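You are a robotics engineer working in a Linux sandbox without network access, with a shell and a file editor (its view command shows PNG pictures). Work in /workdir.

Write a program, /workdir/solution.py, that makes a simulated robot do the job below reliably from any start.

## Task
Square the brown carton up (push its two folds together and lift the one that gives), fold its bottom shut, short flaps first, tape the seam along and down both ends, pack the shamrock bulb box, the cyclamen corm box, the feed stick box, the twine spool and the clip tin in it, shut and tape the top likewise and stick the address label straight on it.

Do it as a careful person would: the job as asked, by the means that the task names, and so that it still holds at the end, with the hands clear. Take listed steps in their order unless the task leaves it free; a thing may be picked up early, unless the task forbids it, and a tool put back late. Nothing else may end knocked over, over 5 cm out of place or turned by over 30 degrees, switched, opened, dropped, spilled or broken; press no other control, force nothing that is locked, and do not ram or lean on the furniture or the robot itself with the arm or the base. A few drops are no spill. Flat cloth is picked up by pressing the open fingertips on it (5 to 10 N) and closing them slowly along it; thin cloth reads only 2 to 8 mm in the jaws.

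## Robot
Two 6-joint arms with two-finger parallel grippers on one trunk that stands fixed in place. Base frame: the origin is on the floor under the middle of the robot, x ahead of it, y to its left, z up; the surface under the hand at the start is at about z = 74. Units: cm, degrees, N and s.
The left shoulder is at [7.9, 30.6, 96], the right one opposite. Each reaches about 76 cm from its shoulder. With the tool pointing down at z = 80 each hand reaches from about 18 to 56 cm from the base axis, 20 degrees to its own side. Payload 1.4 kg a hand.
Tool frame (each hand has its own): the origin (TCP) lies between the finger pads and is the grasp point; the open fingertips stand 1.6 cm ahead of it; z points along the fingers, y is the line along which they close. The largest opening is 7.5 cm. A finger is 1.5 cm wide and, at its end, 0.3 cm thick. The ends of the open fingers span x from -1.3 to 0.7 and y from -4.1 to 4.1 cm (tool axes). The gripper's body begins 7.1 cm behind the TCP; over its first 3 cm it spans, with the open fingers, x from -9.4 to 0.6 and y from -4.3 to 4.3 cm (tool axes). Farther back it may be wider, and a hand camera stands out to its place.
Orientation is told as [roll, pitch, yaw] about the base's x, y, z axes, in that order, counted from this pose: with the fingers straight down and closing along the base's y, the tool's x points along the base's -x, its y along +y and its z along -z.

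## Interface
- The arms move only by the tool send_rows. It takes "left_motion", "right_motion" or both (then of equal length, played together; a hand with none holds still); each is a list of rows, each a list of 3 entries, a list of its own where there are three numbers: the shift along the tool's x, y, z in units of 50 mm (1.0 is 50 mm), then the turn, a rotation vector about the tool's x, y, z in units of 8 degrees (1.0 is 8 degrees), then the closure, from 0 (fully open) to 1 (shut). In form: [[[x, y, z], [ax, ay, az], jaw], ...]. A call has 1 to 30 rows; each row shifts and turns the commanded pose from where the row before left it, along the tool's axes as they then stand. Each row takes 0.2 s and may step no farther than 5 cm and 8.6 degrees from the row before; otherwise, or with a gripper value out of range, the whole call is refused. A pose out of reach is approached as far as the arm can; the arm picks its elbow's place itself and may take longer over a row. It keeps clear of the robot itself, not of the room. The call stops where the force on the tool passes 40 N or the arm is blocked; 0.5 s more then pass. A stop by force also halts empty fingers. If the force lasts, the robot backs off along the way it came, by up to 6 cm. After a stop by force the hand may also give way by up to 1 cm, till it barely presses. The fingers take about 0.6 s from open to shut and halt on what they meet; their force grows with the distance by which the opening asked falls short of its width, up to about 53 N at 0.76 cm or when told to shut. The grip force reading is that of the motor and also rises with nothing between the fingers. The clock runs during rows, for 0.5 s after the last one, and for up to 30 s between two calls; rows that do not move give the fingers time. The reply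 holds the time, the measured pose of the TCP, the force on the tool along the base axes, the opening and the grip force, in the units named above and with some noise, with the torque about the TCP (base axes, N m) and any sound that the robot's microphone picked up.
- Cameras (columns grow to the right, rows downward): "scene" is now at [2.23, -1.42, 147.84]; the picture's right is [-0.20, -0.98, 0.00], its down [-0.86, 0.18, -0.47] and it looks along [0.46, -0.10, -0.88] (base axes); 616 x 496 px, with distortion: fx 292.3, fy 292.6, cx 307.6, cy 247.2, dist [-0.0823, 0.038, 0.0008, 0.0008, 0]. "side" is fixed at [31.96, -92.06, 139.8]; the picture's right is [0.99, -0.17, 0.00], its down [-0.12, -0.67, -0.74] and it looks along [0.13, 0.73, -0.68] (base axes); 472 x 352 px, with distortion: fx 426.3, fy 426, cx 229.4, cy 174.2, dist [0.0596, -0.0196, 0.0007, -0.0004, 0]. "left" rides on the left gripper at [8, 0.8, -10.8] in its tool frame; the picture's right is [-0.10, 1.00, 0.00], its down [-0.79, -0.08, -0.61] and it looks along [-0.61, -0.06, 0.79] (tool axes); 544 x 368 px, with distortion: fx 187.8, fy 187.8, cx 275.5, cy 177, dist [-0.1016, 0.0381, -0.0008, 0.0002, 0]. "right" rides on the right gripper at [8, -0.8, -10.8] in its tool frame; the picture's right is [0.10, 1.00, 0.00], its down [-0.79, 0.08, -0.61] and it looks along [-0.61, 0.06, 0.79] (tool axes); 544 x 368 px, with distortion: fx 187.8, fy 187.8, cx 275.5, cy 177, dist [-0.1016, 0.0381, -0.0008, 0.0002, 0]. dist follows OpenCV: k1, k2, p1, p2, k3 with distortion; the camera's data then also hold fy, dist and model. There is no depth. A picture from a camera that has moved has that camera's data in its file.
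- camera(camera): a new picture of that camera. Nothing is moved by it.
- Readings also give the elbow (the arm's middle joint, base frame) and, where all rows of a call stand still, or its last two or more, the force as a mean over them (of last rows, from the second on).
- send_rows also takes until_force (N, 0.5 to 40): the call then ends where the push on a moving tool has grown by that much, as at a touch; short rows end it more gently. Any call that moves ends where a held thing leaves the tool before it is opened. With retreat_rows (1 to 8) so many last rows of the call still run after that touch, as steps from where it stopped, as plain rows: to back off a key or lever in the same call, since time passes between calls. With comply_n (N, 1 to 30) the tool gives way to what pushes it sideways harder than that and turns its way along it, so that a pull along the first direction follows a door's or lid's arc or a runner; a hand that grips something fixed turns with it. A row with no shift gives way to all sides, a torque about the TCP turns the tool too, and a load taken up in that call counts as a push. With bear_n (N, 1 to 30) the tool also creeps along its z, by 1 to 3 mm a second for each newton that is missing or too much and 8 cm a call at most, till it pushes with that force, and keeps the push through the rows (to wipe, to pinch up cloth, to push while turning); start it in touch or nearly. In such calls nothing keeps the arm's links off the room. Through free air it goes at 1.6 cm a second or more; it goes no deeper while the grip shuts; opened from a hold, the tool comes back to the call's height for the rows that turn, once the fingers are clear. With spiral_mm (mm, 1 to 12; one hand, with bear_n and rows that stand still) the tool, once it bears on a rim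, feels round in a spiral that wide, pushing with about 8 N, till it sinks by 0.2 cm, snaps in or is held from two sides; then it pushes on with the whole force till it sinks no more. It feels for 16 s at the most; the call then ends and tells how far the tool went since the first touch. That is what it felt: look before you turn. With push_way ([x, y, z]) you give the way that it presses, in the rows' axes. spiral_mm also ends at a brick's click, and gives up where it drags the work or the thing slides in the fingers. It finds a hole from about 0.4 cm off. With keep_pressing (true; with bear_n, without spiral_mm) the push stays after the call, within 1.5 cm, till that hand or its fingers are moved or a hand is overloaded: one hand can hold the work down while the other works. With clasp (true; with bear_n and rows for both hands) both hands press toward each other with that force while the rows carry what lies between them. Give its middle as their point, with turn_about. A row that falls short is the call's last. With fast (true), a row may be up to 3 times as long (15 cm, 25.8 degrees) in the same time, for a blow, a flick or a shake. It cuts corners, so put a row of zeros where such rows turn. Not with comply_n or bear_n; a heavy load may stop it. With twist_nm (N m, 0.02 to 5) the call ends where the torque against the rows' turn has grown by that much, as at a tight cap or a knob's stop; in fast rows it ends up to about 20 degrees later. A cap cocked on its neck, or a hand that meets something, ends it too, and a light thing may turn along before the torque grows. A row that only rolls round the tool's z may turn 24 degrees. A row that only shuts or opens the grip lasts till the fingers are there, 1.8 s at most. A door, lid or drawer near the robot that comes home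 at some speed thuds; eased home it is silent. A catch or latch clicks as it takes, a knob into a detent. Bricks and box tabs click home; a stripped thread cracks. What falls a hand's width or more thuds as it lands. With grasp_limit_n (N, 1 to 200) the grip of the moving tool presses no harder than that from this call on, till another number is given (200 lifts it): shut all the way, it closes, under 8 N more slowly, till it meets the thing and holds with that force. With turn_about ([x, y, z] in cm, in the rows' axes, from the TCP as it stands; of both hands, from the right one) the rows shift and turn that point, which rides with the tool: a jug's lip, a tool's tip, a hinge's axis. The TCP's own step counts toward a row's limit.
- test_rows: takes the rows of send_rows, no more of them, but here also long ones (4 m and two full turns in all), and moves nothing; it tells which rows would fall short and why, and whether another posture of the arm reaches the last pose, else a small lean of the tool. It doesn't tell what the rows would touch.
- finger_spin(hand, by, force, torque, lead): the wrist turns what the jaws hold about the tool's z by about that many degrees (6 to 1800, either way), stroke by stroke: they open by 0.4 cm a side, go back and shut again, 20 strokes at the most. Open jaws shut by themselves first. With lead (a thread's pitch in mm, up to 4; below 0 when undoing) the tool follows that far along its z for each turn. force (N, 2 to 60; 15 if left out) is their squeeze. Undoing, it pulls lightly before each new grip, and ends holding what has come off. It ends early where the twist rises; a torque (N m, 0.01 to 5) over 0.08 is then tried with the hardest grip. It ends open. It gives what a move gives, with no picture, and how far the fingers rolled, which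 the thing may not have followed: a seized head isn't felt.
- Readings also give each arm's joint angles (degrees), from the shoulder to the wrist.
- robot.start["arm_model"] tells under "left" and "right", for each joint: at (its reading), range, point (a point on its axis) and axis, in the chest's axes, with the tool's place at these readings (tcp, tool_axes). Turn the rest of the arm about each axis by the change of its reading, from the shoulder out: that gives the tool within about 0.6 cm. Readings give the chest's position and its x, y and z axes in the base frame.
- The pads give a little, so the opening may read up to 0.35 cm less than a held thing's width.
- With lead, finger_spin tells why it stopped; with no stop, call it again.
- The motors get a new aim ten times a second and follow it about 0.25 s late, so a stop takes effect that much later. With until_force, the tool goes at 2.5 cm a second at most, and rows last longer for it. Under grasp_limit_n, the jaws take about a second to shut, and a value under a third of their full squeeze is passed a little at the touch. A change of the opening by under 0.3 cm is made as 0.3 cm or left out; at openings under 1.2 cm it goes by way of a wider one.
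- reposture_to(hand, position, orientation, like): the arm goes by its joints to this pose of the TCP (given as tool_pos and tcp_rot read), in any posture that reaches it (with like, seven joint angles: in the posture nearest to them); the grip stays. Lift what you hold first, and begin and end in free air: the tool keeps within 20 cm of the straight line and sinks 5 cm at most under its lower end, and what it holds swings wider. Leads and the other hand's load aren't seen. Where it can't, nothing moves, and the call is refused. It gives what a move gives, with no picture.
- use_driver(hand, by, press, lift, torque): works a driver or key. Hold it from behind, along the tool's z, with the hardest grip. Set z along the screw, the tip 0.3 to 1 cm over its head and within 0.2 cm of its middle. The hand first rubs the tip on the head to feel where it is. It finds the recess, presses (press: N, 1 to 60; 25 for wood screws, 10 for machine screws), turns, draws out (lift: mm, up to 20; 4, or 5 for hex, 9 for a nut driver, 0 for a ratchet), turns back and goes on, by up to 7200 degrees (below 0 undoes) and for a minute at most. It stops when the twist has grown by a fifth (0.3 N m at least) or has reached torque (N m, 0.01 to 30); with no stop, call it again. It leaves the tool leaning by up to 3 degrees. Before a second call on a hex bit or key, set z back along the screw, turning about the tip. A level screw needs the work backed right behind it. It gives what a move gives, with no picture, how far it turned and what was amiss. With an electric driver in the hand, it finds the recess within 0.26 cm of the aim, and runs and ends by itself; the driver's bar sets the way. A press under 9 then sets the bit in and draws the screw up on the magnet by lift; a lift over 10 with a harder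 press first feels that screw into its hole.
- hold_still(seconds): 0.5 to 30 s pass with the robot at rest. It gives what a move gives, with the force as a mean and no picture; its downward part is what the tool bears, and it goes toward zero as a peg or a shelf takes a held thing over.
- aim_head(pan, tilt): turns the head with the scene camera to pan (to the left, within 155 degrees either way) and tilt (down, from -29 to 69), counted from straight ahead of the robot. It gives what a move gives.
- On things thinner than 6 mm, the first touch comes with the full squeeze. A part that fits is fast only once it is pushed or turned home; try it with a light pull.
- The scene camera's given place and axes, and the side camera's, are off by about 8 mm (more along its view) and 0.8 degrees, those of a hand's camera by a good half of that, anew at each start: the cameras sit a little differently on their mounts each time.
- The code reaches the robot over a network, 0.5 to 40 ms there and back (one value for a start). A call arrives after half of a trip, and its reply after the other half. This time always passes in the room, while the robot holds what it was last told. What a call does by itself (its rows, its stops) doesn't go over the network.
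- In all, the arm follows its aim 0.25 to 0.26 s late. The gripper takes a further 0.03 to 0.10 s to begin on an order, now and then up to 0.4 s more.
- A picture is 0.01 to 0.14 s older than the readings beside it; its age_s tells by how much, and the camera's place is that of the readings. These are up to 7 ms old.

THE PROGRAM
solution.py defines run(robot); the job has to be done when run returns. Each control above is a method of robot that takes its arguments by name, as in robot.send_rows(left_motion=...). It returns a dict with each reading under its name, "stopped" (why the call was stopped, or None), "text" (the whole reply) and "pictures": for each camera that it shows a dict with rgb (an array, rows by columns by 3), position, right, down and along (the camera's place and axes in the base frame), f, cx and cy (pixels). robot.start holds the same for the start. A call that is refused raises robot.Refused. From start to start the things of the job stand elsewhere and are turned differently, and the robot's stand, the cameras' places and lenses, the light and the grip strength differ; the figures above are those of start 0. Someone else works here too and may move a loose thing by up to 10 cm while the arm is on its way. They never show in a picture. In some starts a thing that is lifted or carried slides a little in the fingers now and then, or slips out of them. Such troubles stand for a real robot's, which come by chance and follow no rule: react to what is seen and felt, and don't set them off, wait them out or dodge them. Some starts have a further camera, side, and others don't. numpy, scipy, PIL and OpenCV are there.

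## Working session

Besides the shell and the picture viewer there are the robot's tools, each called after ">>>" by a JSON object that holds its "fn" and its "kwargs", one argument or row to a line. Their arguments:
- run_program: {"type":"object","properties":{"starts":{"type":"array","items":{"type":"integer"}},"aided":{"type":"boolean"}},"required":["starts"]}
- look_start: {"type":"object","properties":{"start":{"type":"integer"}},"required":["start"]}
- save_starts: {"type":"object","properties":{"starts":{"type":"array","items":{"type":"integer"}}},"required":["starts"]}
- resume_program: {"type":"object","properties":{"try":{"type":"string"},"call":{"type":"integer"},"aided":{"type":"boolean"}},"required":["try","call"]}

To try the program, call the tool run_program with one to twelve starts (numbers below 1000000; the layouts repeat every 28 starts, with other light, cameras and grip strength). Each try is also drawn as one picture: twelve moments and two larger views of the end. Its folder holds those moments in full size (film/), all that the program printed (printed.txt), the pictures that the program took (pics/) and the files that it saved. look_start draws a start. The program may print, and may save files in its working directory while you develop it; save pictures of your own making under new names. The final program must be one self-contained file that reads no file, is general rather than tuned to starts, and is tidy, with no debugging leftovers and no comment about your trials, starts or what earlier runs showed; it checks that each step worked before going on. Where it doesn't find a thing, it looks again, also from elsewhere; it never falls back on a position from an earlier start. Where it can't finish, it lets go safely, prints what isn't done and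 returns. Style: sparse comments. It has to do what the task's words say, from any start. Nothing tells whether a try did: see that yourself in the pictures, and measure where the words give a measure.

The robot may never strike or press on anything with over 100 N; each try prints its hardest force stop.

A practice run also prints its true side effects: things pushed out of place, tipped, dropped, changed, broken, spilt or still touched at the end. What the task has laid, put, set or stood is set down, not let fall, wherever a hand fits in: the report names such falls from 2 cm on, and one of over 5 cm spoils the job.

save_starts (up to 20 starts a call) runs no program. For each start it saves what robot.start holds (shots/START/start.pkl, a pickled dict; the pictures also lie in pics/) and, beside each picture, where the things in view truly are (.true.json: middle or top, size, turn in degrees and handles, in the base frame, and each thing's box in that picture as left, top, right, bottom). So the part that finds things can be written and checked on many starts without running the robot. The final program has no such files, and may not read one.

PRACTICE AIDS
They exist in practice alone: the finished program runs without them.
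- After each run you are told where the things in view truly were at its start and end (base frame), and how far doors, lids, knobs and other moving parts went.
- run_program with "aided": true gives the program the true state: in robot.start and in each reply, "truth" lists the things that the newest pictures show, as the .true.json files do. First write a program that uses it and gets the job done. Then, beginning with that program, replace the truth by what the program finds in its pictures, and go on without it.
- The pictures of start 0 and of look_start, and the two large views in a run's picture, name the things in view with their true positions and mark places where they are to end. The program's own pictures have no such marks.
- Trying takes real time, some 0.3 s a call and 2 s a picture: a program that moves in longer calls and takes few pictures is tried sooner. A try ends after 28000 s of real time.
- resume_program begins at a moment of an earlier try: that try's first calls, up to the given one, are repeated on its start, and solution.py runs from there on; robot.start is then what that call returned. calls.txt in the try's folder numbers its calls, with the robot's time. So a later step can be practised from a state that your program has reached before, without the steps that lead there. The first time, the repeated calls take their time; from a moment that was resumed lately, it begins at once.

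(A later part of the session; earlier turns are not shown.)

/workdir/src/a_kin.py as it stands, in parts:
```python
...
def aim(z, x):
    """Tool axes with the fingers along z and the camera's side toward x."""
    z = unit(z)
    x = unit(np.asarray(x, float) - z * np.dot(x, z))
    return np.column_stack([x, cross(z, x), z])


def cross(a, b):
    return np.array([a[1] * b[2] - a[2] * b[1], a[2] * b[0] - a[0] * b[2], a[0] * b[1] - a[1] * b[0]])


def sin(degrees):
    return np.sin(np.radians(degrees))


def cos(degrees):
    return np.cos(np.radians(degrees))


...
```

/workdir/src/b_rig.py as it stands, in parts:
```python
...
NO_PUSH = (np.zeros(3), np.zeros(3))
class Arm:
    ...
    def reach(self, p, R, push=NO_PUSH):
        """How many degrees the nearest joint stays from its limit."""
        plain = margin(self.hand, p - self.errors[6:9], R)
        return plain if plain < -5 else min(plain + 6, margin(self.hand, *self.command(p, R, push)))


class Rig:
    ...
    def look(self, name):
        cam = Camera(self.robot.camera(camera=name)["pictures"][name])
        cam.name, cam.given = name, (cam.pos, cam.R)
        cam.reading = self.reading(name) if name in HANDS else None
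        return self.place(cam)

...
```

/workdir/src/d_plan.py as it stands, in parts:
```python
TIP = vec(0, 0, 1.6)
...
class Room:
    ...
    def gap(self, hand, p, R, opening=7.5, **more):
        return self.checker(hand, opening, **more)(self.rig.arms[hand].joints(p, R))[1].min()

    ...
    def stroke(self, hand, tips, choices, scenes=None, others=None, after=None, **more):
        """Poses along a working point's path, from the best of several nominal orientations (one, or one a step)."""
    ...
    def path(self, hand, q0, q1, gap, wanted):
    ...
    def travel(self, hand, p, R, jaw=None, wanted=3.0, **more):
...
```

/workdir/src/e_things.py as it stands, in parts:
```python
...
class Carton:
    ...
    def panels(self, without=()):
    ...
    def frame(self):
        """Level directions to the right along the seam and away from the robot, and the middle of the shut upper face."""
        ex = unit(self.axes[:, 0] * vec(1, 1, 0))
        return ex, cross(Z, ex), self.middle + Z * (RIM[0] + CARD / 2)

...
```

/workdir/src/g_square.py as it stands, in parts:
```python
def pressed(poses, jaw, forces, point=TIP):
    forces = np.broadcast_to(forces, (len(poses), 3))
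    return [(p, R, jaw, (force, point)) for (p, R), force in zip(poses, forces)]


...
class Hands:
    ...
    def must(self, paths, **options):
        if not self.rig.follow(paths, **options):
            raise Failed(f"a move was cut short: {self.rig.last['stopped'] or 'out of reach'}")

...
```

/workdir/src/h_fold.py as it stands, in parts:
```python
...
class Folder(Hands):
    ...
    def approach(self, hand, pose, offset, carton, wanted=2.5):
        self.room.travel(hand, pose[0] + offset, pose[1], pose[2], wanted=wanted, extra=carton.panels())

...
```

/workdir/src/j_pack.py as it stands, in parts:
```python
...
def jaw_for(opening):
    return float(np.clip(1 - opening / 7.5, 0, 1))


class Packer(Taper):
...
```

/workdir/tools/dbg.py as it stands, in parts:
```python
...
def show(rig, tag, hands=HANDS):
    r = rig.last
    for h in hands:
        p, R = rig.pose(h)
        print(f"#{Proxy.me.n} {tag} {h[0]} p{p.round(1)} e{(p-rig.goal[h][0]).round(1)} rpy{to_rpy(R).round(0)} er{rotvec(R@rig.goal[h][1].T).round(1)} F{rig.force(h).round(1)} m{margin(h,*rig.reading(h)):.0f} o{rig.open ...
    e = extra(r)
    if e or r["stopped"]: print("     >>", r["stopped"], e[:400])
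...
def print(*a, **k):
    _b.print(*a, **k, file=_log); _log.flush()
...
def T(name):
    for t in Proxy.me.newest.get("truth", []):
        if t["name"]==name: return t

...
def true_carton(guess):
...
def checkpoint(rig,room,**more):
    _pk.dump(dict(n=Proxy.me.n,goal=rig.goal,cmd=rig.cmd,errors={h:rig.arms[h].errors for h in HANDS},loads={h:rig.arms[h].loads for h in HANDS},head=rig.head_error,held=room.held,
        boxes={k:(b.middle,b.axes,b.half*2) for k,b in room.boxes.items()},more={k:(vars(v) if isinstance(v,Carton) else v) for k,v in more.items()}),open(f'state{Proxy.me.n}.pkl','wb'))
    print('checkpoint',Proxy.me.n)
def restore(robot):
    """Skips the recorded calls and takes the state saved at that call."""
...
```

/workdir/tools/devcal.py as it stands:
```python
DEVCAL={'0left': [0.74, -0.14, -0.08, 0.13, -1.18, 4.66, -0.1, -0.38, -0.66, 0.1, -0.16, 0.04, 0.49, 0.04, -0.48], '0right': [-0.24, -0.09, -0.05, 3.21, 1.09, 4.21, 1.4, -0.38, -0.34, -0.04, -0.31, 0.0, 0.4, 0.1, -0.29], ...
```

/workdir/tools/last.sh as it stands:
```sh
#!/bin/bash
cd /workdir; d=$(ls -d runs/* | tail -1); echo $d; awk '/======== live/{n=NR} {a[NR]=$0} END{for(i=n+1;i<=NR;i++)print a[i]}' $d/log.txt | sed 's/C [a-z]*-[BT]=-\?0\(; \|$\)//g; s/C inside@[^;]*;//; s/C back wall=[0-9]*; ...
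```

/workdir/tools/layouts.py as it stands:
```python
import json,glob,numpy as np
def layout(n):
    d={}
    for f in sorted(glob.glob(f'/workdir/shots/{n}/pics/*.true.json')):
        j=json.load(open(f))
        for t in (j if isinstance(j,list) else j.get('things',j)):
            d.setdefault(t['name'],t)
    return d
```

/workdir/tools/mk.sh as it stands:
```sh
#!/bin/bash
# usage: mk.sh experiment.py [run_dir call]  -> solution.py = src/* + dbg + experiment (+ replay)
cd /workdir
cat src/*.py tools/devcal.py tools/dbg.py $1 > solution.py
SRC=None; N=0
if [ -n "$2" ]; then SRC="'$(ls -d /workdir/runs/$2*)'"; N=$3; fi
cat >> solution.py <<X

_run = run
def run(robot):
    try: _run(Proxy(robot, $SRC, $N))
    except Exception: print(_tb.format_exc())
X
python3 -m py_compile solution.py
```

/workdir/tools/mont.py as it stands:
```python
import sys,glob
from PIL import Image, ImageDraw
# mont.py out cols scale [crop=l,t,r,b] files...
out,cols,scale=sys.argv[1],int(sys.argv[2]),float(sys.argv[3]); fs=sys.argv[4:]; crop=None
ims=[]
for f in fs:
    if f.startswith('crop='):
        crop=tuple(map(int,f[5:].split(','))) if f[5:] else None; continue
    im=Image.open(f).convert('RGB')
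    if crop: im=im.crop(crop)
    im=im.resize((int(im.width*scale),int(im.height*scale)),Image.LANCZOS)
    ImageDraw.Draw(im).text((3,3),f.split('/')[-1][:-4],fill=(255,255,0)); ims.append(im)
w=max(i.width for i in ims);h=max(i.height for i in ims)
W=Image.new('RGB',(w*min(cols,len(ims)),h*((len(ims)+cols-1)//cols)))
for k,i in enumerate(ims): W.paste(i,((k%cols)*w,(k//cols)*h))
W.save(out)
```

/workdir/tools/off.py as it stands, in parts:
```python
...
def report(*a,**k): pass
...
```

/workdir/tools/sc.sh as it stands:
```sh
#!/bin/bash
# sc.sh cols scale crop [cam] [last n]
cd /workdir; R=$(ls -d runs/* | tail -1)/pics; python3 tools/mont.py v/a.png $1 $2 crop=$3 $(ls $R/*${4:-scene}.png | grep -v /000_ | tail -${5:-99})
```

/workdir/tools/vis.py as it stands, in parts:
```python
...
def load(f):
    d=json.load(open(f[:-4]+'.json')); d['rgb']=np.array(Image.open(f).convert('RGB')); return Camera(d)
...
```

>>> {"fn": "resume_program", "kwargs": {
  "try": "053_start4",
  "call": 357,
  "aided": true
}}

```text
start 4: the program ran to its end; ended at 920 s after 24 calls; force stops 0; side effects: sp label is still touched; feed stick box was let fall 2 cm into its place; picture: runs/054_start4/film.png
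truly, at the start (base frame, cm): brown carton middle [49.5, -6.5, 74.2], turned -90.0 degrees; shamrock bulb box middle [50.2, 33.1, 76.0], turned 86.0 degrees; brown carton inside top [45.0, -6.5, 82.8], turned -90.0 degrees; cyclamen corm box middle [58.4, 27.0, 76.0], turned 121.0 degrees; feed stick box middle [41.2, 25.3, 75.2], turned 130.0 degrees; twine spool middle [69.4, 27.5, 75.9], turned 145.0 degrees; clip tin middle [39.6, 13.8, 75.5], turned -174.0 degrees; address label middle [59.0, 14.0, 81.5], turned -90.0 degrees; brown carton front bottom flap middle [40.1, -6.5, 74.2], turned to 0.0 degrees (shut 90.0, open 0.0); brown carton left bottom flap middle [40.5, -3.0, 74.9], turned to 0.0 degrees (shut 90.0, open 0.0); brown carton back bottom flap middle [40.1, -23.5, 75.2], turned to 0.0 degrees (shut 90.0, open 0.0); brown carton left wall middle [49.5, -3.0, 74.9], turned to 2.0 degrees (shut 90.0, open 0.0); brown carton right bottom flap middle [40.5, -27.0, 74.5], turned to -0.0 degrees (shut 90.0, open 0.0); brown carton back wall middle [49.5, -23.5, 75.2], turned to 178.0 degrees (shut 90.0, open 0.0); spider plantlet middle [49.9, 73.3, 79.8], turned 90.0 degrees; brown carton right wall middle [49.5, -27.0, 74.5], turned to 2.0 degrees (shut 90.0, open 0.0)
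truly, at the end (base frame, cm): address label middle [48.5, 14.3, 93.0], turned -90.0 degrees; label feeder middle [61.6, 14.0, 77.7], turned -90.0 degrees; red tape gun middle [42.1, -54.7, 76.9], turned -113.0 degrees; brown carton left wall middle [37.5, -9.9, 79.2], turned to 89.9 degrees (shut 90.0, open 0.0); brown carton left top flap middle [39.5, -13.7, 83.9], turned to 90.0 degrees (shut 90.0, open 0.0); brown carton front top flap middle [47.0, -18.7, 84.3], turned to 90.3 degrees (shut 90.0, open 0.0); brown carton back wall middle [35.3, -24.7, 79.2], turned to 90.1 degrees (shut 90.0, open 0.0); brown carton right top flap middle [46.6, -27.7, 83.9], turned to 90.0 degrees (shut 90.0, open 0.0); brown carton back top flap middle [39.2, -22.7, 84.3], turned to 90.2 degrees (shut 90.0, open 0.0); brown carton right wall middle [48.6, -31.6, 79.2], turned to 89.9 degrees (shut 90.0, open 0.0); brown carton back bottom flap middle [39.2, -22.7, 74.2], turned to 90.0 degrees (shut 90.0, open 0.0)
truly, parts that move: brown carton front bottom flap turns from 90 (shut) to 0 (open) degrees: 0 at the start, 0 to 90 on the way, 90 at the end; brown carton left bottom flap turns from 90 (shut) to 0 (open) degrees: 0 at the start, 0 to 0 on the way, 0 at the end; brown carton back bottom flap turns from 90 (shut) to 0 (open) degrees: 0 at the start, 0 to 90 on the way, 90 at the end; brown carton left wall turns from 90 (shut) to 0 (open) degrees: 2 at the start, 2 to 89.9 on the way, 89.9 at the end; brown carton right bottom flap turns from 90 (shut) to 0 (open) degrees: -0 at the start, -0 to -0 on the way, -0 at the end; brown carton back wall turns from 90 (shut) to 0 (open) degrees: 178 at the start, 90.1 to 178 on the way, 90.1 at the end; brown carton right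 wall turns from 90 (shut) to 0 (open) degrees: 2 at the start, 2 to 89.9 on the way, 89.9 at the end; brown carton left top flap turns from 90 (shut) to 0 (open) degrees: 89.9 at the start, 89.9 to 90 on the way, 90 at the end
```

```bash
cd /workdir; tools/last.sh | cut -c1-260; python3 tools/zoom.py side 50,14,86 16 5 5 220; cp v/a.png v/b.png; tools/sc.sh 5 0.55 72,0,472,368 left 5; python3 - <<'E'
import cv2,numpy as np
a,b=[cv2.imread(f'/workdir/v/{k}.png') for k in 'ab']
cv2.imwrite('/workdir/v/m.png',np.vstack([b,a]))
E
```

```text
runs/054_start4
[np.float64(11.906718234221188), np.float64(1.7984868738287219)]
#360 before l p[48.5 14.2 81.8] e[-0.1  0.2 -0.1] rpy[ 78.  -0. -90.] er[-0.2  0.1  0.1] F[ 1.5 -0.5 -3.7] m6 o3.39
     {'name': 'address label', 'centre': [59.0, 14.0, 81.5], 'size': [7.6, 11.4, 0.0], 'yaw': -90.0, 'tilt': 0, 'foot_top_z': [81.4, 81.6]}
#365 pinch l p[53.4 14.  82.1] e[-0.2  0.   0.2] rpy[ 79.  -0. -90.] er[-0.2 -0.5  0.3] F[-1.2  0.   0.8] m12 o0.03
     {'name': 'address label', 'centre': [59.0, 14.0, 81.9], 'size': [7.6, 11.4, 0.0], 'yaw': -90.0, 'tilt': 0, 'foot_top_z': [81.5, 82.3]}
checkpoint 368
#369 3 l p[50.4 14.2 81.5] e[-0.2  0.2 -0.6] rpy[ 77.   1. -90.] er[ 0.5  0.8 -0.1] F[ 2.2 -0.2 -3.4] m9 o0.03
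     {'name': 'address label', 'centre': [55.8, 14.4, 82.3], 'size': [7.6, 11.4, 0.0], 'yaw': -90.0, 'tilt': 26, 'foot_top_z': [80.8, 83.9]}
#373 10 l p[43.3 14.3 82.8] e[-0.2  0.3 -0.5] rpy[ 76.   0. -90.] er[0.4 1.6 0.4] F[-0.4  1.6 -3.3] m5 o0.03
     {'name': 'address label', 'centre': [48.7, 14.5, 80.8], 'size': [7.6, 11.4, 0.0], 'yaw': -90.0, 'tilt': 26, 'foot_top_z': [78.5, 83.1]}
#378 up l p[43.3 14.3 95.2] e[-0.2  0.3 -0.6] rpy[ 77.   0. -90.] er[ 0.3  0.5 -0. ] F[ 0.2 -0.  -1.3] m28 o0.03
     {'name': 'address label', 'centre': [48.5, 14.3, 93.0], 'size': [7.6, 11.4, 0.0], 'yaw': -90.0, 'tilt': 28, 'foot_top_z': [90.6, 95.4]}
checkpoint 381
```

View /workdir/v/m.png

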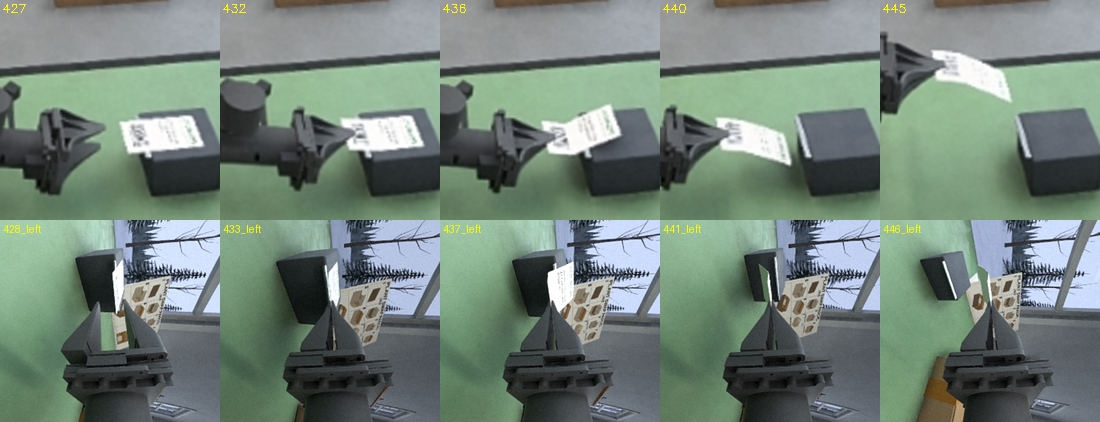

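```bash
cd /workdir; cat > exp/e31.py <<'E'
def run(robot):
    rig,room,d=restore(robot); c=d['c']; H=Packer(rig,room); H.carton=c
    ex,ey,top=c.frame(); line=top-ey*4.5
    def pics(tag,cams=('side',)):
        show(rig,tag); rig.look('scene'); t=T('address label'); print('    ',t and (np.array([ex,ey,Z])@(t['centre']-top),t['yaw'],t['tilt'],t['foot_top_z'])); true_carton(c)
        for k in cams: rig.look(k)
    def L(s,z,dip):
        R=aim(ex*cos(dip)-Z*sin(dip),cross(Z,ex)); return line+ex*s+Z*z-R@TIP,R
    poses=[L(-2,9,25),L(-2,5.6,25)]+[L(5.7-9.5*cos(a),9.5*sin(a)+.2,25) for a in (28,20,12,6,2)]
    print([round(rig.arms['left'].reach(*p)) for p in poses],[round(room.gap('left',*p,0,extra=c.panels()),1) for p in poses])
    room.travel('left',*poses[0],extra=c.panels())
    pics('above'); H.must({'left':poses[1:2]},step=.6); pics('touch'); H.must({'left':poses[2:4]},step=.5); pics('20'); H.must({'left':poses[4:]},step=.5); pics('down',('side','left'))
    checkpoint(rig,room,c=c)
    p,R=poses[-1]
    H.must({'left':[(p,R,.9)]}); pics('open')
    H.must({'left':[(p-ex*4,)]},step=.4); pics('back'); H.must({'left':[(p-ex*12+Z*4,)]},step=1); pics('away',('side','left'))
    checkpoint(rig,room,c=c)
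E
tools/mk.sh exp/e31.py 054 381
```

```text
(no output)
```

>>> {"fn": "resume_program", "kwargs": {
  "try": "054_start4",
  "call": 381,
  "aided": true
}}

```text
start 4: the program ran to its end; ended at 936 s after 23 calls; force stops 0; side effects: feed stick box was let fall 2 cm into its place; picture: runs/055_start4/film.png
truly, at the start (base frame, cm): brown carton middle [49.5, -6.5, 74.2], turned -90.0 degrees; shamrock bulb box middle [50.2, 33.1, 76.0], turned 86.0 degrees; brown carton inside top [45.0, -6.5, 82.8], turned -90.0 degrees; cyclamen corm box middle [58.4, 27.0, 76.0], turned 121.0 degrees; feed stick box middle [41.2, 25.3, 75.2], turned 130.0 degrees; twine spool middle [69.4, 27.5, 75.9], turned 145.0 degrees; clip tin middle [39.6, 13.8, 75.5], turned -174.0 degrees; address label middle [59.0, 14.0, 81.5], turned -90.0 degrees; brown carton front bottom flap middle [40.1, -6.5, 74.2], turned to 0.0 degrees (shut 90.0, open 0.0); brown carton left bottom flap middle [40.5, -3.0, 74.9], turned to 0.0 degrees (shut 90.0, open 0.0); brown carton back bottom flap middle [40.1, -23.5, 75.2], turned to 0.0 degrees (shut 90.0, open 0.0); brown carton left wall middle [49.5, -3.0, 74.9], turned to 2.0 degrees (shut 90.0, open 0.0); brown carton right bottom flap middle [40.5, -27.0, 74.5], turned to -0.0 degrees (shut 90.0, open 0.0); brown carton back wall middle [49.5, -23.5, 75.2], turned to 178.0 degrees (shut 90.0, open 0.0); spider plantlet middle [49.9, 73.3, 79.8], turned 90.0 degrees; brown carton right wall middle [49.5, -27.0, 74.5], turned to 2.0 degrees (shut 90.0, open 0.0)
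truly, at the end (base frame, cm): brown carton middle [50.7, -16.7, 79.2], turned -63.0 degrees; address label middle [39.2, -22.5, 84.5], turned -153.0 degrees; brown carton left top flap middle [39.5, -13.6, 83.9], turned to 90.0 degrees (shut 90.0, open 0.0); brown carton left wall middle [37.5, -9.8, 79.2], turned to 89.9 degrees (shut 90.0, open 0.0); brown carton back top flap middle [39.1, -22.6, 84.3], turned to 90.2 degrees (shut 90.0, open 0.0); brown carton front top flap middle [46.9, -18.7, 84.3], turned to 90.2 degrees (shut 90.0, open 0.0); brown carton back wall middle [35.2, -24.6, 79.2], turned to 90.1 degrees (shut 90.0, open 0.0); brown carton back bottom flap middle [39.1, -22.6, 74.2], turned to 90.0 degrees (shut 90.0, open 0.0); brown carton right top flap middle [46.5, -27.7, 83.9], turned to 90.0 degrees (shut 90.0, open 0.0); red tape gun middle [42.1, -54.7, 76.9], turned -113.0 degrees; brown carton right wall middle [48.5, -31.5, 79.2], turned to 89.9 degrees (shut 90.0, open 0.0); label feeder middle [61.6, 14.0, 77.7], turned -90.0 degrees
truly, parts that move: brown carton front bottom flap turns from 90 (shut) to 0 (open) degrees: 0 at the start, 0 to 0 on the way, 0 at the end; brown carton left bottom flap turns from 90 (shut) to 0 (open) degrees: 0 at the start, 0 to 0 on the way, 0 at the end; brown carton back bottom flap turns from 90 (shut) to 0 (open) degrees: 0 at the start, 0 to 90 on the way, 90 at the end; brown carton left wall turns from 90 (shut) to 0 (open) degrees: 2 at the start, 2 to 89.9 on the way, 89.9 at the end; brown carton right bottom flap turns from 90 (shut) to 0 (open) degrees: -0 at the start, -0 to -0 on the way, -0 at the end; brown carton back wall turns from 90 (shut) to 0 (open) degrees: 178 at the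 start, 90.1 to 178 on the way, 90.1 at the end; brown carton right wall turns from 90 (shut) to 0 (open) degrees: 2 at the start, 2 to 89.9 on the way, 89.9 at the end; brown carton right top flap turns from 90 (shut) to 0 (open) degrees: 90 at the start, 90 to 90 on the way, 90 at the end
```

```bash
cd /workdir; tools/last.sh | cut -c1-160 | grep -v ' r p'; python3 tools/zoom.py side 39,-21,87 12 7 4 260
```

```text
runs/055_start4
[27, 27, 27, 27, 27, 27, 27] [np.float64(8.2), np.float64(4.8), np.float64(3.8), np.float64(2.6), np.float64(1.4), np.float64(0.6), np.float64(0.3)]
#382 above l p[ 37.4 -19.4  94.2] e[-0.1  0.3  0. ] rpy[  65.   -0. -152.] er[-0.4 -0.   0.6] F[-1.6  2.7  1. ] m27 o0.03
     (array([ 0.71, -4.01,  5.9 ]), -152.0, 39, [87.1, 93.7])
     carton [ 43.  -20.7  79.2] moved[-0.  0. -0.] turned[0. 0. 0.] shear 90 flaps [[90, 90, 90, 90], [90, 90, 90, 90]] (7 parts, res 0.0)
#385 touch l p[ 37.5 -19.5  91. ] e[0.  0.2 0.2] rpy[  65.   -0. -152.] er[-0.3  0.1  0.6] F[-0.3 -0.3  0.4] m27 o0.03
     (array([ 1.11, -4.1 ,  3.  ]), -153.0, 35, [84.4, 90.6])
     carton [ 43.  -20.7  79.2] moved[-0.  0. -0.] turned[0. 0. 0.] shear 90 flaps [[90, 90, 90, 90], [90, 90, 90, 90]] (7 parts, res 0.0)
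#388 20 l p[ 36.9 -18.5  88.7] e[0.  0.1 0.1] rpy[  65.   -0. -152.] er[-0.2  0.1  0.6] F[-0.1  0.3  1.3] m27 o0.03
     (array([ 0.39, -4.18,  1.9 ]), -153.0, 21, [84.4, 88.4])
     carton [ 43.  -20.7  79.2] moved[-0.  0. -0.] turned[0. 0. 0.] shear 90 flaps [[90, 90, 90, 90], [90, 90, 90, 90]] (7 parts, res 0.0)
#391 down l p[ 36.5 -18.2  86.4] e[-0.1 -0.1  0.7] rpy[  66.   -0. -153.] er[-1.1 -0.4  0.4] F[-1.2  5.   3.4] m27 o0.03
     (array([ 0.17, -4.18,  0.8 ]), -153.0, 1, [84.4, 86.1])
     carton [ 43.  -20.7  79.2] moved[-0.  0. -0.] turned[0. 0. 0.] shear 90 flaps [[90, 90, 90, 90], [90, 90, 90, 90]] (7 parts, res 0.0)
checkpoint 394
#395 open l p[ 36.6 -18.1  86.4] e[-0.   0.   0.7] rpy[  66.   -0. -153.] er[-1.1 -0.4  0.4] F[-0.4 -0.2  0.8] m27 o0.64
     (array([ 0.03, -4.23,  0.6 ]), -153.0, 1, [84.4, 85.8])
     carton [ 43.  -20.7  79.2] moved[-0.  0. -0.] turned[0. 0. 0.] shear 90 flaps [[90, 90, 90, 90], [90, 90, 90, 90]] (7 parts, res 0.0)
#398 back l p[ 34.9 -14.8  86. ] e[ 0.  -0.3  0.3] rpy[  66.   -0. -153.] er[-1.3 -0.7  0.3] F[ 1.6 -1.1 -0.5] m27 o0.64
     (array([-0.1 , -4.27, -0.  ]), -153.0, 1, [84.4, 84.6])
     carton [ 43.  -20.7  79.2] moved[-0.   0.1 -0. ] turned[ 0.  0. -0.] shear 90 flaps [[90, 90, 90, 90], [90, 90, 90, 90]] (7 parts, res 0.1)
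#401 away l p[31.  -7.4 89.4] e[-0.2  0.  -0.4] rpy[  65.   -0. -153.] er[-0.   0.   0.2] F[ 0.8 -1.7 -1.8] m27 o0.64
     (array([-0.19, -4.22, -0.  ]), -153.0, 1, [84.4, 84.6])
     carton [ 43.  -20.7  79.2] moved[-0.1  0.1 -0. ] turned[ 0.  0. -0.] shear 90 flaps [[90, 90, 90, 90], [90, 90, 90, 90]] (7 parts, res 0.0)
checkpoint 404
```

View /workdir/v/a.png

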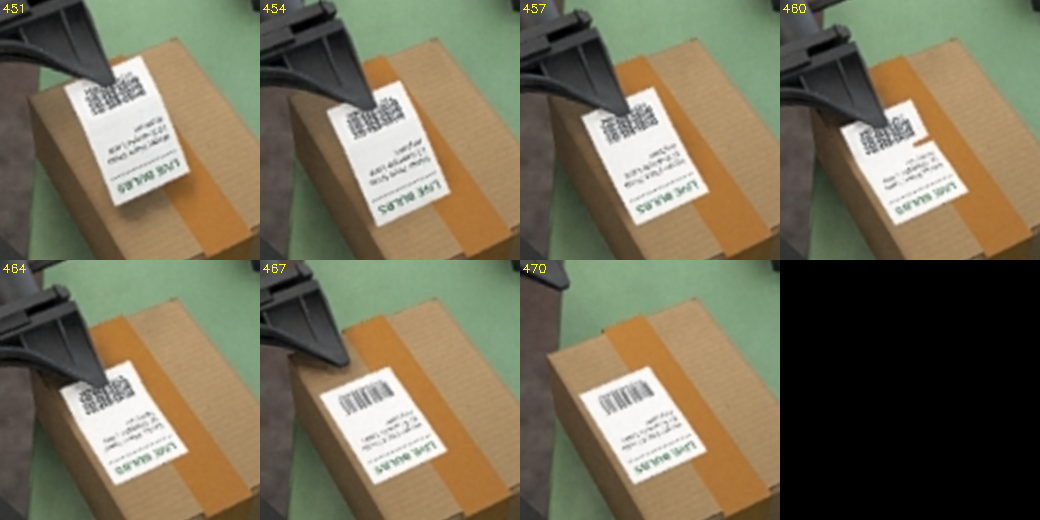

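```bash
cd /workdir; cat > exp/e32.py <<'E'
def run(robot):
    rig,room,d=restore(robot); c=d['c']; H=Packer(rig,room); H.carton=c
    ex,ey,top=c.frame(); line=top-ey*4.2
    def pics(tag,cams=('side',)):
        show(rig,tag); rig.look('scene'); t=T('address label'); print('    ',t and (np.array([ex,ey,Z])@(t['centre']-top),t['yaw'],t['tilt'],t['foot_top_z'])); true_carton(c)
        for k in cams: rig.look(k)
    tips=[line+ex*s for s in (3,5.3,0,-5.3)]
    right=room.stroke('right',tips,[aim(-ex*sin(a)-Z*cos(a),Z*sg) for a in (35,20) for sg in (1,-1)],[c.panels()]*4,opening=3.5,stiff=(20,.5,20),other=())
    report(room,'right',right)
    right=pressed(right,jaw_for(3.5),-Z*7)
    H.approach('right',right[0],Z*4+ex*2,c,1.5)
    H.must({'right':[right[0][:3],right[0],()]},step=.8); pics('press')
    p,R=rig.goal['left'][:2]
    H.must({'left':[(p,R,.9)]}); H.must({'left':[(p-ex*4,),(p-ex*7+Z*3,)]},step=.5); pics('back')
    R=aim(ex*cos(40)-Z*sin(40),ey); p=top-ex*10+ey*4.5-R@TIP
    H.must({'left':[(p+Z*3,R,1),(p,),(p,R,1,(-Z*12,TIP))]},step=1)
    H.must({'right':right[1:2]},step=.4); pics('end')
    H.must({'right':right[2:]},step=.4); pics('wiped')
    H.must({'right':[right[-1][:3]+(NO_PUSH,),(right[-1][0]+Z*5+ex*5,)],'left':[(p,R,1,NO_PUSH),(p+Z*4-ex*3,)]},step=1); pics('away')
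    checkpoint(rig,room,c=c)
E
tools/mk.sh exp/e32.py 055 394
```

```text
(no output)
```

>>> {"fn": "resume_program", "kwargs": {
  "try": "055_start4",
  "call": 394,
  "aided": true
}}

```text
start 4: the program ran to its end; ended at 957 s after 18 calls; force stops 0; side effects: feed stick box was let fall 2 cm into its place; picture: runs/056_start4/film.png
truly, at the start (base frame, cm): brown carton middle [49.5, -6.5, 74.2], turned -90.0 degrees; shamrock bulb box middle [50.2, 33.1, 76.0], turned 86.0 degrees; brown carton inside top [45.0, -6.5, 82.8], turned -90.0 degrees; cyclamen corm box middle [58.4, 27.0, 76.0], turned 121.0 degrees; feed stick box middle [41.2, 25.3, 75.2], turned 130.0 degrees; twine spool middle [69.4, 27.5, 75.9], turned 145.0 degrees; clip tin middle [39.6, 13.8, 75.5], turned -174.0 degrees; address label middle [59.0, 14.0, 81.5], turned -90.0 degrees; brown carton front bottom flap middle [40.1, -6.5, 74.2], turned to 0.0 degrees (shut 90.0, open 0.0); brown carton left bottom flap middle [40.5, -3.0, 74.9], turned to 0.0 degrees (shut 90.0, open 0.0); brown carton back bottom flap middle [40.1, -23.5, 75.2], turned to 0.0 degrees (shut 90.0, open 0.0); brown carton left wall middle [49.5, -3.0, 74.9], turned to 2.0 degrees (shut 90.0, open 0.0); brown carton right bottom flap middle [40.5, -27.0, 74.5], turned to -0.0 degrees (shut 90.0, open 0.0); brown carton back wall middle [49.5, -23.5, 75.2], turned to 178.0 degrees (shut 90.0, open 0.0); spider plantlet middle [49.9, 73.3, 79.8], turned 90.0 degrees; brown carton right wall middle [49.5, -27.0, 74.5], turned to 2.0 degrees (shut 90.0, open 0.0)
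truly, at the end (base frame, cm): brown carton middle [50.8, -16.8, 79.2], turned -63.0 degrees; address label middle [39.2, -22.6, 84.5], turned -153.0 degrees; brown carton back top flap middle [39.1, -22.7, 84.3], turned to 90.2 degrees (shut 90.0, open 0.0); brown carton left top flap middle [39.5, -13.7, 83.9], turned to 90.0 degrees (shut 90.0, open 0.0); brown carton front top flap middle [46.9, -18.7, 84.3], turned to 90.2 degrees (shut 90.0, open 0.0); brown carton right top flap middle [46.6, -27.7, 83.9], turned to 90.0 degrees (shut 90.0, open 0.0); brown carton left wall middle [37.5, -9.8, 79.2], turned to 89.9 degrees (shut 90.0, open 0.0); brown carton back wall middle [35.3, -24.6, 79.2], turned to 90.1 degrees (shut 90.0, open 0.0); brown carton right wall middle [48.5, -31.6, 79.2], turned to 89.9 degrees (shut 90.0, open 0.0); label feeder middle [61.6, 14.0, 77.7], turned -90.0 degrees; red tape gun middle [42.1, -54.7, 76.9], turned -113.0 degrees; leaflet middle [84.4, -15.0, 87.3], turned -90.0 degrees
truly, parts that move: brown carton front bottom flap turns from 90 (shut) to 0 (open) degrees: 0 at the start, 0 to 0 on the way, 0 at the end; brown carton left bottom flap turns from 90 (shut) to 0 (open) degrees: 0 at the start, 0 to 0 on the way, 0 at the end; brown carton back bottom flap turns from 90 (shut) to 0 (open) degrees: 0 at the start, 0 to 90 on the way, 90 at the end; brown carton left wall turns from 90 (shut) to 0 (open) degrees: 2 at the start, 2 to 89.9 on the way, 89.9 at the end; brown carton right bottom flap turns from 90 (shut) to 0 (open) degrees: -0 at the start, -0 to -0 on the way, -0 at the end; brown carton back wall turns from 90 (shut) to 0 (open) degrees: 178 at the start, 90.1 to 178 on the way, 90.1 at the end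; brown carton right wall turns from 90 (shut) to 0 (open) degrees: 2 at the start, 2 to 89.9 on the way, 89.9 at the end; brown carton left top flap turns from 90 (shut) to 0 (open) degrees: 90 at the start, 89.9 to 90 on the way, 90 at the end
```

```bash
cd /workdir; tools/last.sh | cut -c1-160 ; python3 tools/zoom.py side 39,-21,87 12 5 5 220
```

```text
runs/056_start4
 right cost 0.0 margins [22, 19, 26, 31] z [-0.16  0.3  -0.94] [-0.16  0.3  -0.94] x [-0.43  0.84  0.34] [-0.43  0.84  0.34]
#396 press l p[ 36.6 -18.2  86.4] e[-0.  -0.   0.7] rpy[  66.   -0. -152.] er[-1.3 -0.2  0.5] F[-0.1 -0.7  1.4] m27 o0.03
#396 press r p[ 41.  -26.5  86.2] e[ 0.1 -0.7  0.2] rpy[  0.  19. -63.] er[-0.9 -0.5  0.1] F[-0.5 -2.2  8.5] m22 o3.48
     (array([ 0.12, -4.27,  0.8 ]), -153.0, 0, [84.4, 86.1])
     carton [ 43.  -20.7  79.2] moved[-0.  0. -0.] turned[-0.  0.  0.] shear 90 flaps [[90, 90, 90, 90], [90, 90, 90, 90]] (8 parts, res 0.1)
#400 back l p[ 33.4 -11.8  88.4] e[-0.1  0.1 -0.3] rpy[  65.   -0. -153.] er[-0.2  0.1  0.2] F[ 0.9 -1.6 -2.2] m27 o0.64
#400 back r p[ 41.  -26.5  86.2] e[ 0.1 -0.7  0.2] rpy[  0.  19. -63.] er[-0.9 -0.5  0.1] F[ 0.2 -1.3 10.3] m22 o3.48
     (array([ 0.03, -4.23, -0.  ]), -153.0, 0, [84.4, 84.5])
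     carton [ 43.  -20.7  79.2] moved[-0.  0. -0.] turned[-0.  0.  0.] shear 90 flaps [[90, 90, 90, 90], [90, 90, 90, 90]] (8 parts, res 0.1)
#404 end l p[41.4 -8.4 85.1] e[-0.6  0.3 -0.4] rpy[  49.   -1. -153.] er[ 0.7  1.1 -0.3] F[-2.7  3.1 14.1] m18 o0.0
#404 end r p[ 41.2 -26.9  86.2] e[-0.8  1.   0.2] rpy[ -1.  22. -62.] er[1.5 1.6 1.1] F[-4.   4.1  9.4] m18 o3.48
     (array([ 0.03, -4.23, -0.  ]), -153.0, 0, [84.4, 84.5])
     carton [ 43.  -20.7  79.2] moved[-0.  0. -0.] turned[-0.  0.  0.] shear 90 flaps [[90, 90, 90, 90], [90, 90, 90, 90]] (8 parts, res 0.1)
#407 wiped l p[41.4 -8.4 85.1] e[-0.6  0.3 -0.4] rpy[  49.   -1. -153.] er[ 0.8  1.1 -0.2] F[-2.4  2.8 14.8] m18 o0.0
#407 wiped r p[ 39.6 -21.3  86.3] e[ 2.4 -2.9  0.3] rpy[  3.  13. -63.] er[-5.2 -6.3 -0.7] F[ 4.7 -8.  15.9] m34 o3.48
     (array([ 0.03, -4.23, -0.  ]), -153.0, 0, [84.4, 84.5])
     carton [ 43.  -20.7  79.2] moved[-0.  0. -0.] turned[-0.  0.  0.] shear 90 flaps [[90, 90, 90, 90], [90, 90, 90, 90]] (8 parts, res 0.1)
#410 away l p[40.5 -5.9 89.1] e[-0.1  0.1 -0.4] rpy[  50.   -0. -153.] er[0.2 0.2 0.2] F[ 1.9 -1.3 -0.6] m17 o0.0
#410 away r p[ 39.4 -22.9  90.9] e[-0.  -0.1 -0.1] rpy[  0.  20. -63.] er[ 0.  -0.3 -0.1] F[-0.8  1.2 -1.9] m17 o3.48
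     (array([-0.1 , -4.27, -0.  ]), -153.0, 0, [84.4, 84.5])
     carton [ 43.  -20.7  79.2] moved[-0.   0.1 -0. ] turned[ 0.  0. -0.] shear 90 flaps [[90, 90, 90, 90], [90, 90, 90, 90]] (8 parts, res 0.1)
checkpoint 412
```

View /workdir/v/a.png

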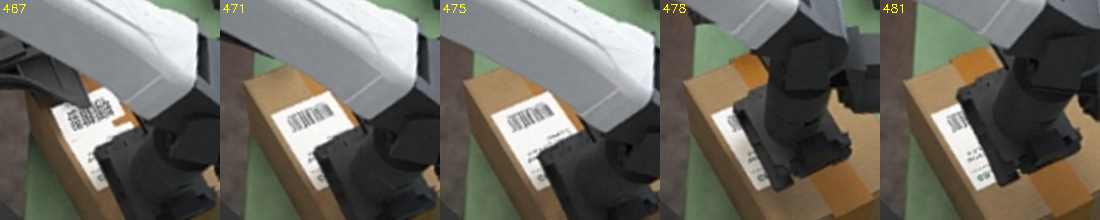

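```bash
cd /workdir
cat tools/cal.py; cat tools/tables.py; ls exp; cat exp/e3.py | head -40; python3 - <<'E'
import pickle,numpy as np
for n in range(0,28,3):
    s=pickle.load(open(f'/workdir/shots/{n}/start.pkl','rb'))
    print(n,s['left_tool_pos'],s['left_tcp_rot'],s['right_tool_pos'],s['right_tcp_rot'],s['head pan, tilt'],list(s['pictures']),s['pictures']['scene']['rgb'].shape,round(s['pictures']['scene']['f']),s['pictures']['left']['rgb'].shape,round(s['pictures']['left']['f']))
E
```

```text
exec(open('/workdir/tools/vis.py').read())
def feat(c):
    f=cv2.GaussianBlur(c.rgb.astype(np.float32),(0,0),0.6)+3
    return f
def cls(f):
    g=np.log(f[...,1]/f[...,0]); b=np.log(f[...,1]/f[...,2]); v=f.mean(-1)
    green=(g>0.12)&(b>0.1)&(v>35); brown=(g<-0.1)&(g>-0.45)&(b>0.18)&(b<0.75)&(v>70)
    return green,brown
def samp(im,px): return cv2.remap(im,px[...,0].astype(np.float32),px[...,1].astype(np.float32),cv2.INTER_LINEAR,borderMode=cv2.BORDER_REPLICATE)
def edges(c,segs,rng,mask=None):
    f=feat(c); green,brown=cls(f); H,W=green.shape; out=[]
    for si,(a,b,ins,kind) in enumerate(segs):
        t=np.linspace(0.04,0.96,60)[:,None]; P=a+(b-a)*t
        ok=((P-c.pos)@c.R[:,2]>3); px=c.project(P); d=c.project(P+unit(b-a)*.2)-px; n=np.stack([-d[:,1],d[:,0]],1); n/=np.linalg.norm(n,axis=1)[:,None]+1e-9
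        n*=np.sign(((px-c.project(P+ins*.5))*n).sum(1))[:,None]
        s=np.arange(-rng-5,rng+5.01,.5); Q=px[:,None]+n[:,None]*s[None,:,None]
        M=samp((green if kind=='g' else brown).astype(np.float32),Q); F=samp(f,Q)
        bad=(Q[...,0]<2)|(Q[...,0]>W-3)|(Q[...,1]<2)|(Q[...,1]>H-3)
        if mask is not None: bad|=samp(mask.astype(np.float32),Q)>0
        if kind=='g': bad|=samp(cv2.dilate(brown.astype(np.uint8),np.ones((5,5))).astype(np.float32),Q)>0
        for i in np.nonzero(ok)[0]:
            k=np.r_[np.ones(8),0,-np.ones(8)]; sc=np.correlate(M[i],k,'same'); sc[np.convolve(bad[i],np.ones(13),'same')>0]=0; sc[:10]=sc[-10:]=0
            j=np.argmax(sc-np.abs(s)*.02)
            if sc[j]<6: continue
            A,B=F[i,j-9:j-5].mean(0),F[i,j+6:j+10].mean(0); w=np.clip((F[i,j-5:j+6]-B)@(A-B)/((A-B)@(A-B)),0,1)
            out.append((si,t[i,0],*(px[i]+n[i]*(s[j-5]-.25+w.sum()*.5)),*n[i]))
    return np.array(out).reshape(-1,6)
def scene_segs(rs):
    T={t['name']:t for t in rs[0][2]['truth']}
    t=T['brown carton inside']; a=np.radians(t['yaw']); ex=vec(np.cos(a),np.sin(a),0); ey=np.cross(Z,ex); o=vec(*t['top'][:2],0)+ey*4.5
    return o,ex,ey
def segs(o,ex,ey,tb):
    P=lambda s,w,z:o+ex*s+ey*w+Z*z
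    S=[(P(5,-13.7,75.3),P(29,-13.7,75.3),ey,'b'),(P(5,13.7,75.3),P(29,13.7,75.3),-ey,'b'),(P(-12,-13,74.8),P(-12,13,74.8),ex,'b'),(P(29,-13,75.3),P(29,13,75.3),-ex,'b')]
    x0,x1,y0,y1=tb
    S+=[(vec(x1,y0,74),vec(x1,y1,74),-X,'g'),(vec(x0,y0,74),vec(x1,y0,74),Y,'g'),(vec(x0,y1,74),vec(x1,y1,74),-Y,'g')]
    return S
def moved(c,v):
    import copy; d=copy.copy(c); d.R=from_rotvec(v[:3])@c.R; d.pos=c.pos+v[3:]; return d
def resid(c,S,E):
    A=np.array([s[0] for s in S]);B=np.array([s[1] for s in S]); i=E[:,0].astype(int)
    return ((c.project(A[i]+(B[i]-A[i])*E[:,1:2])-E[:,2:4])*E[:,4:6]).sum(1)
def draw(c,S,E=None):
    im=c.rgb.copy()
    for a,b,_,_ in S:
        P=a+(b-a)*np.linspace(0,1,30)[:,None]; P=P[(P-c.pos)@c.R[:,2]>3]
        if len(P)>1: cv2.polylines(im,[(c.project(P)*8).astype(np.int32)],False,(255,255,0),1,cv2.LINE_AA,3)
    if E is not None:
        for e in E: cv2.circle(im,(int(e[2]+.5),int(e[3]+.5)),1,(255,0,0),-1)
    return im
exec(open('tools/vis.py').read()); sys.path.insert(0,'tools')
from layouts import *
out={}
for n in range(28):
    c=load(f'shots/{n}/pics/000_scene.png'); im=np.log(cv2.GaussianBlur(c.rgb.astype(np.float32),(0,0),1)+4)
    g=((im[...,1]-im[...,0]>.12)&(im[...,1]-im[...,2]>.1)).astype(np.uint8)
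    g=cv2.morphologyEx(g,cv2.MORPH_OPEN,np.ones((5,5)))
    k,lab,st,_=cv2.connectedComponentsWithStats(g); big=[i for i in range(1,k) if st[i,4]>1200]
    v,u=np.nonzero(np.isin(lab,big)); P=c.on_plane(np.c_[u,v],74.)
    f=np.percentile(P[:,0],.5); l=np.percentile(P[:,1],99.7)
    d=layout(n); L=d['address label']; b=np.radians(L['yaw']); e=np.array([np.cos(b),np.sin(b)]); e2=np.array([-e[1],e[0]]); q=np.array(L['centre'][:2])
    cs=np.array([q+e*s+e2*t for s in(-6,6) for t in(-3.3,8.5)]+[q+e*s-e2*5.7 for s in(-3.8,3.8)])
    print(f"{n:2d} front {f:.0f} left {l:.0f} feeder x {cs[:,0].min():.0f} y {cs[:,1].min():.0f}..{cs[:,1].max():.0f} gap {cs[:,0].min()-f:.0f}",end=' | ' if n%2==0 else '\n')
c=load('runs/010_start4/pics/006_scene.png'); s=load('runs/010_start4/pics/007_side.png')
for z in(70,80,85,89): print(z,c.on_plane(np.array([[160,395],[445,357]]),float(z)).round(0).tolist(), s.on_plane(np.array([[100,102],[98,170]]),float(z)).round(0).tolist())
e1.py
e10.py
e11.py
e12.py
e13.py
e14.py
e15.py
e16.py
e17.py
e18.py
e19.py
e2.py
e20.py
e21.py
e22.py
e23.py
e24.py
e25.py
e26.py
e27.py
e28.py
e29.py
e3.py
e30.py
e31.py
e32.py
e4.py
e5.py
e6.py
e7.py
e8.py
e9.py
e9b.py
pre1.py
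def run(robot):
    rig=Rig(robot)
    h='right'
    def go(p,R,pic=False,jaw=None,h='right',**k):
        m=margin(h,p,R)
        rig.move(h,vec(*p),R,jaw,**k); show(rig,f'go m{m:.0f}',[h])
        if pic: rig.look(h); truth(rig,'gun',True)
    R=rpy(0,-35,-7)
    go((45,-55,90),R)
    go((48,-71,84),R,True)
    go((52.5,-71.7,76.6),R,True,step=1.5)
    go((52.5,-71.7,76.6),R,True,1)
    go((52.5,-71.7,85),R,True,step=1.5)
    go((35,-45,95),R,True)
    go((30,-20,100),R,True)
    rig.head(-20,52); rig.look('scene');rig.look('side')
    go((35,-20,105),rpy(0,-90,0),True)
    rig.look('scene');rig.look('side')
    go((38,12,108),aim((0.2,-1,0),(0,0,1)) if 0 else aim((0.3,-1,0),(0,0,-1)),True,1,h='left')
    go((35,-10,105),rpy(0,-90,0)@turn(Z,90),True)
    rig.look('scene');rig.look('side');rig.look('left')
    go((35,-10,105),rpy(0,-90,0))
    go((35,-30,105),rpy(0,-90,0)@turn(Z,-90),True)
    rig.look('scene');rig.look('side');rig.look('left')
0 [29.85, 39.73, 95.66] [1.0, 0.6, 0.1] [31.23, -24.2, 95.89] [0.6, -0.4, 0.0] [-11.8, 61.6] ['scene', 'right', 'left', 'side'] (496, 616, 3) 292 (368, 544, 3) 188
3 [26.4, 45.7, 101.17] [0.7, -0.2, 0.1] [30.96, -13.09, 100.3] [0.1, -0.8, 0.1] [-1.1, 50.1] ['scene', 'right', 'left', 'side'] (496, 616, 3) 264 (368, 544, 3) 188
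6 [30.15, 39.54, 95.73] [0.5, 0.2, 0.2] [29.28, -26.55, 101.15] [0.5, -0.3, -0.1] [-9.2, 58.7] ['scene', 'right', 'left', 'side'] (496, 616, 3) 304 (368, 544, 3) 188
9 [26.75, 45.33, 95.66] [0.3, 0.4, 0.0] [34.47, -19.26, 95.83] [0.5, 0.0, -0.1] [-3.3, 61.4] ['scene', 'right', 'left', 'side'] (496, 616, 3) 293 (368, 544, 3) 188
12 [28.74, 42.5, 100.28] [0.6, 0.1, 0.1] [33.9, -20.19, 95.86] [0.4, 0.0, 0.0] [0.6, 49.1] ['scene', 'right', 'left', 'side'] (496, 616, 3) 268 (368, 544, 3) 188
15 [25.19, 47.58, 100.68] [1.0, 0.1, 0.1] [25.88, -8.37, 100.18] [0.5, 0.0, 0.1] [8.1, 56.1] ['scene', 'right', 'left', 'side'] (496, 616, 3) 302 (368, 544, 3) 188
18 [26.24, 46.58, 95.84] [0.9, 0.8, 0.2] [31.4, -12.13, 95.96] [0.4, -1.1, 0.2] [0.3, 53.1] ['scene', 'right', 'left', 'side'] (496, 616, 3) 286 (368, 544, 3) 188
21 [26.19, 46.09, 101.44] [1.4, 0.2, 0.2] [30.04, -14.55, 100.66] [0.4, -0.2, 0.0] [4.9, 57.2] ['scene', 'right', 'left', 'side'] (496, 616, 3) 241 (368, 544, 3) 188
24 [28.29, 43.46, 96.3] [1.2, -0.3, 0.4] [34.69, -19.03, 95.85] [0.4, -0.3, -0.1] [1.8, 53.3] ['scene', 'right', 'left', 'side'] (496, 616, 3) 256 (368, 544, 3) 188
27 [25.86, 47.2, 100.51] [1.2, 0.0, 0.0] [31.25, -10.71, 95.88] [-0.4, 1.2, 0.1] [-6.3, 59.9] ['scene', 'right', 'left', 'side'] (496, 616, 3) 246 (368, 544, 3) 188
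```

```bash
cd /workdir; cat > /tmp/col.py <<'E'
exec(open('/workdir/tools/vis.py').read()); sys.path.insert(0,'/workdir/tools')
from layouts import *
rows={}
for n in range(28):
    c=load(f'shots/{n}/pics/000_scene.png'); im=np.log(cv2.GaussianBlur(c.rgb.astype(np.float32),(0,0),1)+4)
    ch=np.dstack([im[...,1]-im[...,0],im[...,1]-im[...,2],im.mean(-1)])
    g=(ch[...,0]>.1)&(ch[...,1]>.08); g=cv2.erode(g.astype('u1'),np.ones((5,5)))>0
    t=np.median(ch[g],0); rows.setdefault('table',[]).append(t)
    j=json.load(open(f'shots/{n}/pics/000_scene.true.json'))
    for o in (j if isinstance(j,list) else j['things']):
        if o['name'].endswith(('box','spool','tin','label','front bottom flap')) and 'box' in o:
            l,u,r,b=o['box']; w,h=r-l,b-u; px=ch[int(u+h*.3):int(b-h*.3)+1,int(l+w*.3):int(r-w*.3)+1].reshape(-1,3)
            rows.setdefault(o['name'],[]).append(np.median(px,0)-t)
for k,v in rows.items(): v=np.array(v); print(k,len(v),'med',np.median(v,0),'p10',np.percentile(v,10,0),'p90',np.percentile(v,90,0))
print(np.array(rows['table']).min(0),np.array(rows['table']).max(0))
E
python3 /tmp/col.py; python3 tools/mont.py v/a.png 4 0.5 crop=100,40,560,360 shots/{1,2,9,13,20,21,23,24}/pics/000_scene.png
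```

```text
table 28 med [0.23 0.21 4.92] p10 [0.2  0.19 4.8 ] p90 [0.27 0.23 5.01]
shamrock bulb box 28 med [ 0.05 -0.03  0.17] p10 [ 0.02 -0.08  0.06] p90 [0.1  0.05 0.25]
cyclamen corm box 28 med [-0.6  -0.45  0.36] p10 [-0.66 -0.48  0.29] p90 [-0.56 -0.42  0.45]
feed stick box 28 med [-0.03 -0.43  0.22] p10 [-0.05 -0.45  0.12] p90 [ 0.01 -0.39  0.31]
twine spool 28 med [-0.4   0.12  0.15] p10 [-0.42  0.11  0.08] p90 [-0.4   0.14  0.22]
clip tin 27 med [-0.28  0.3   0.31] p10 [-0.32  0.24  0.27] p90 [-0.26  0.4   0.38]
address label 28 med [-0.22 -0.21  0.59] p10 [-0.24 -0.23  0.51] p90 [-0.21 -0.2   0.67]
brown carton front bottom flap 28 med [-0.39  0.08 -0.04] p10 [-0.4   0.03 -0.28] p90 [-0.25  0.1   0.04]
[0.15 0.17 4.69] [0.29 0.26 5.02]
```

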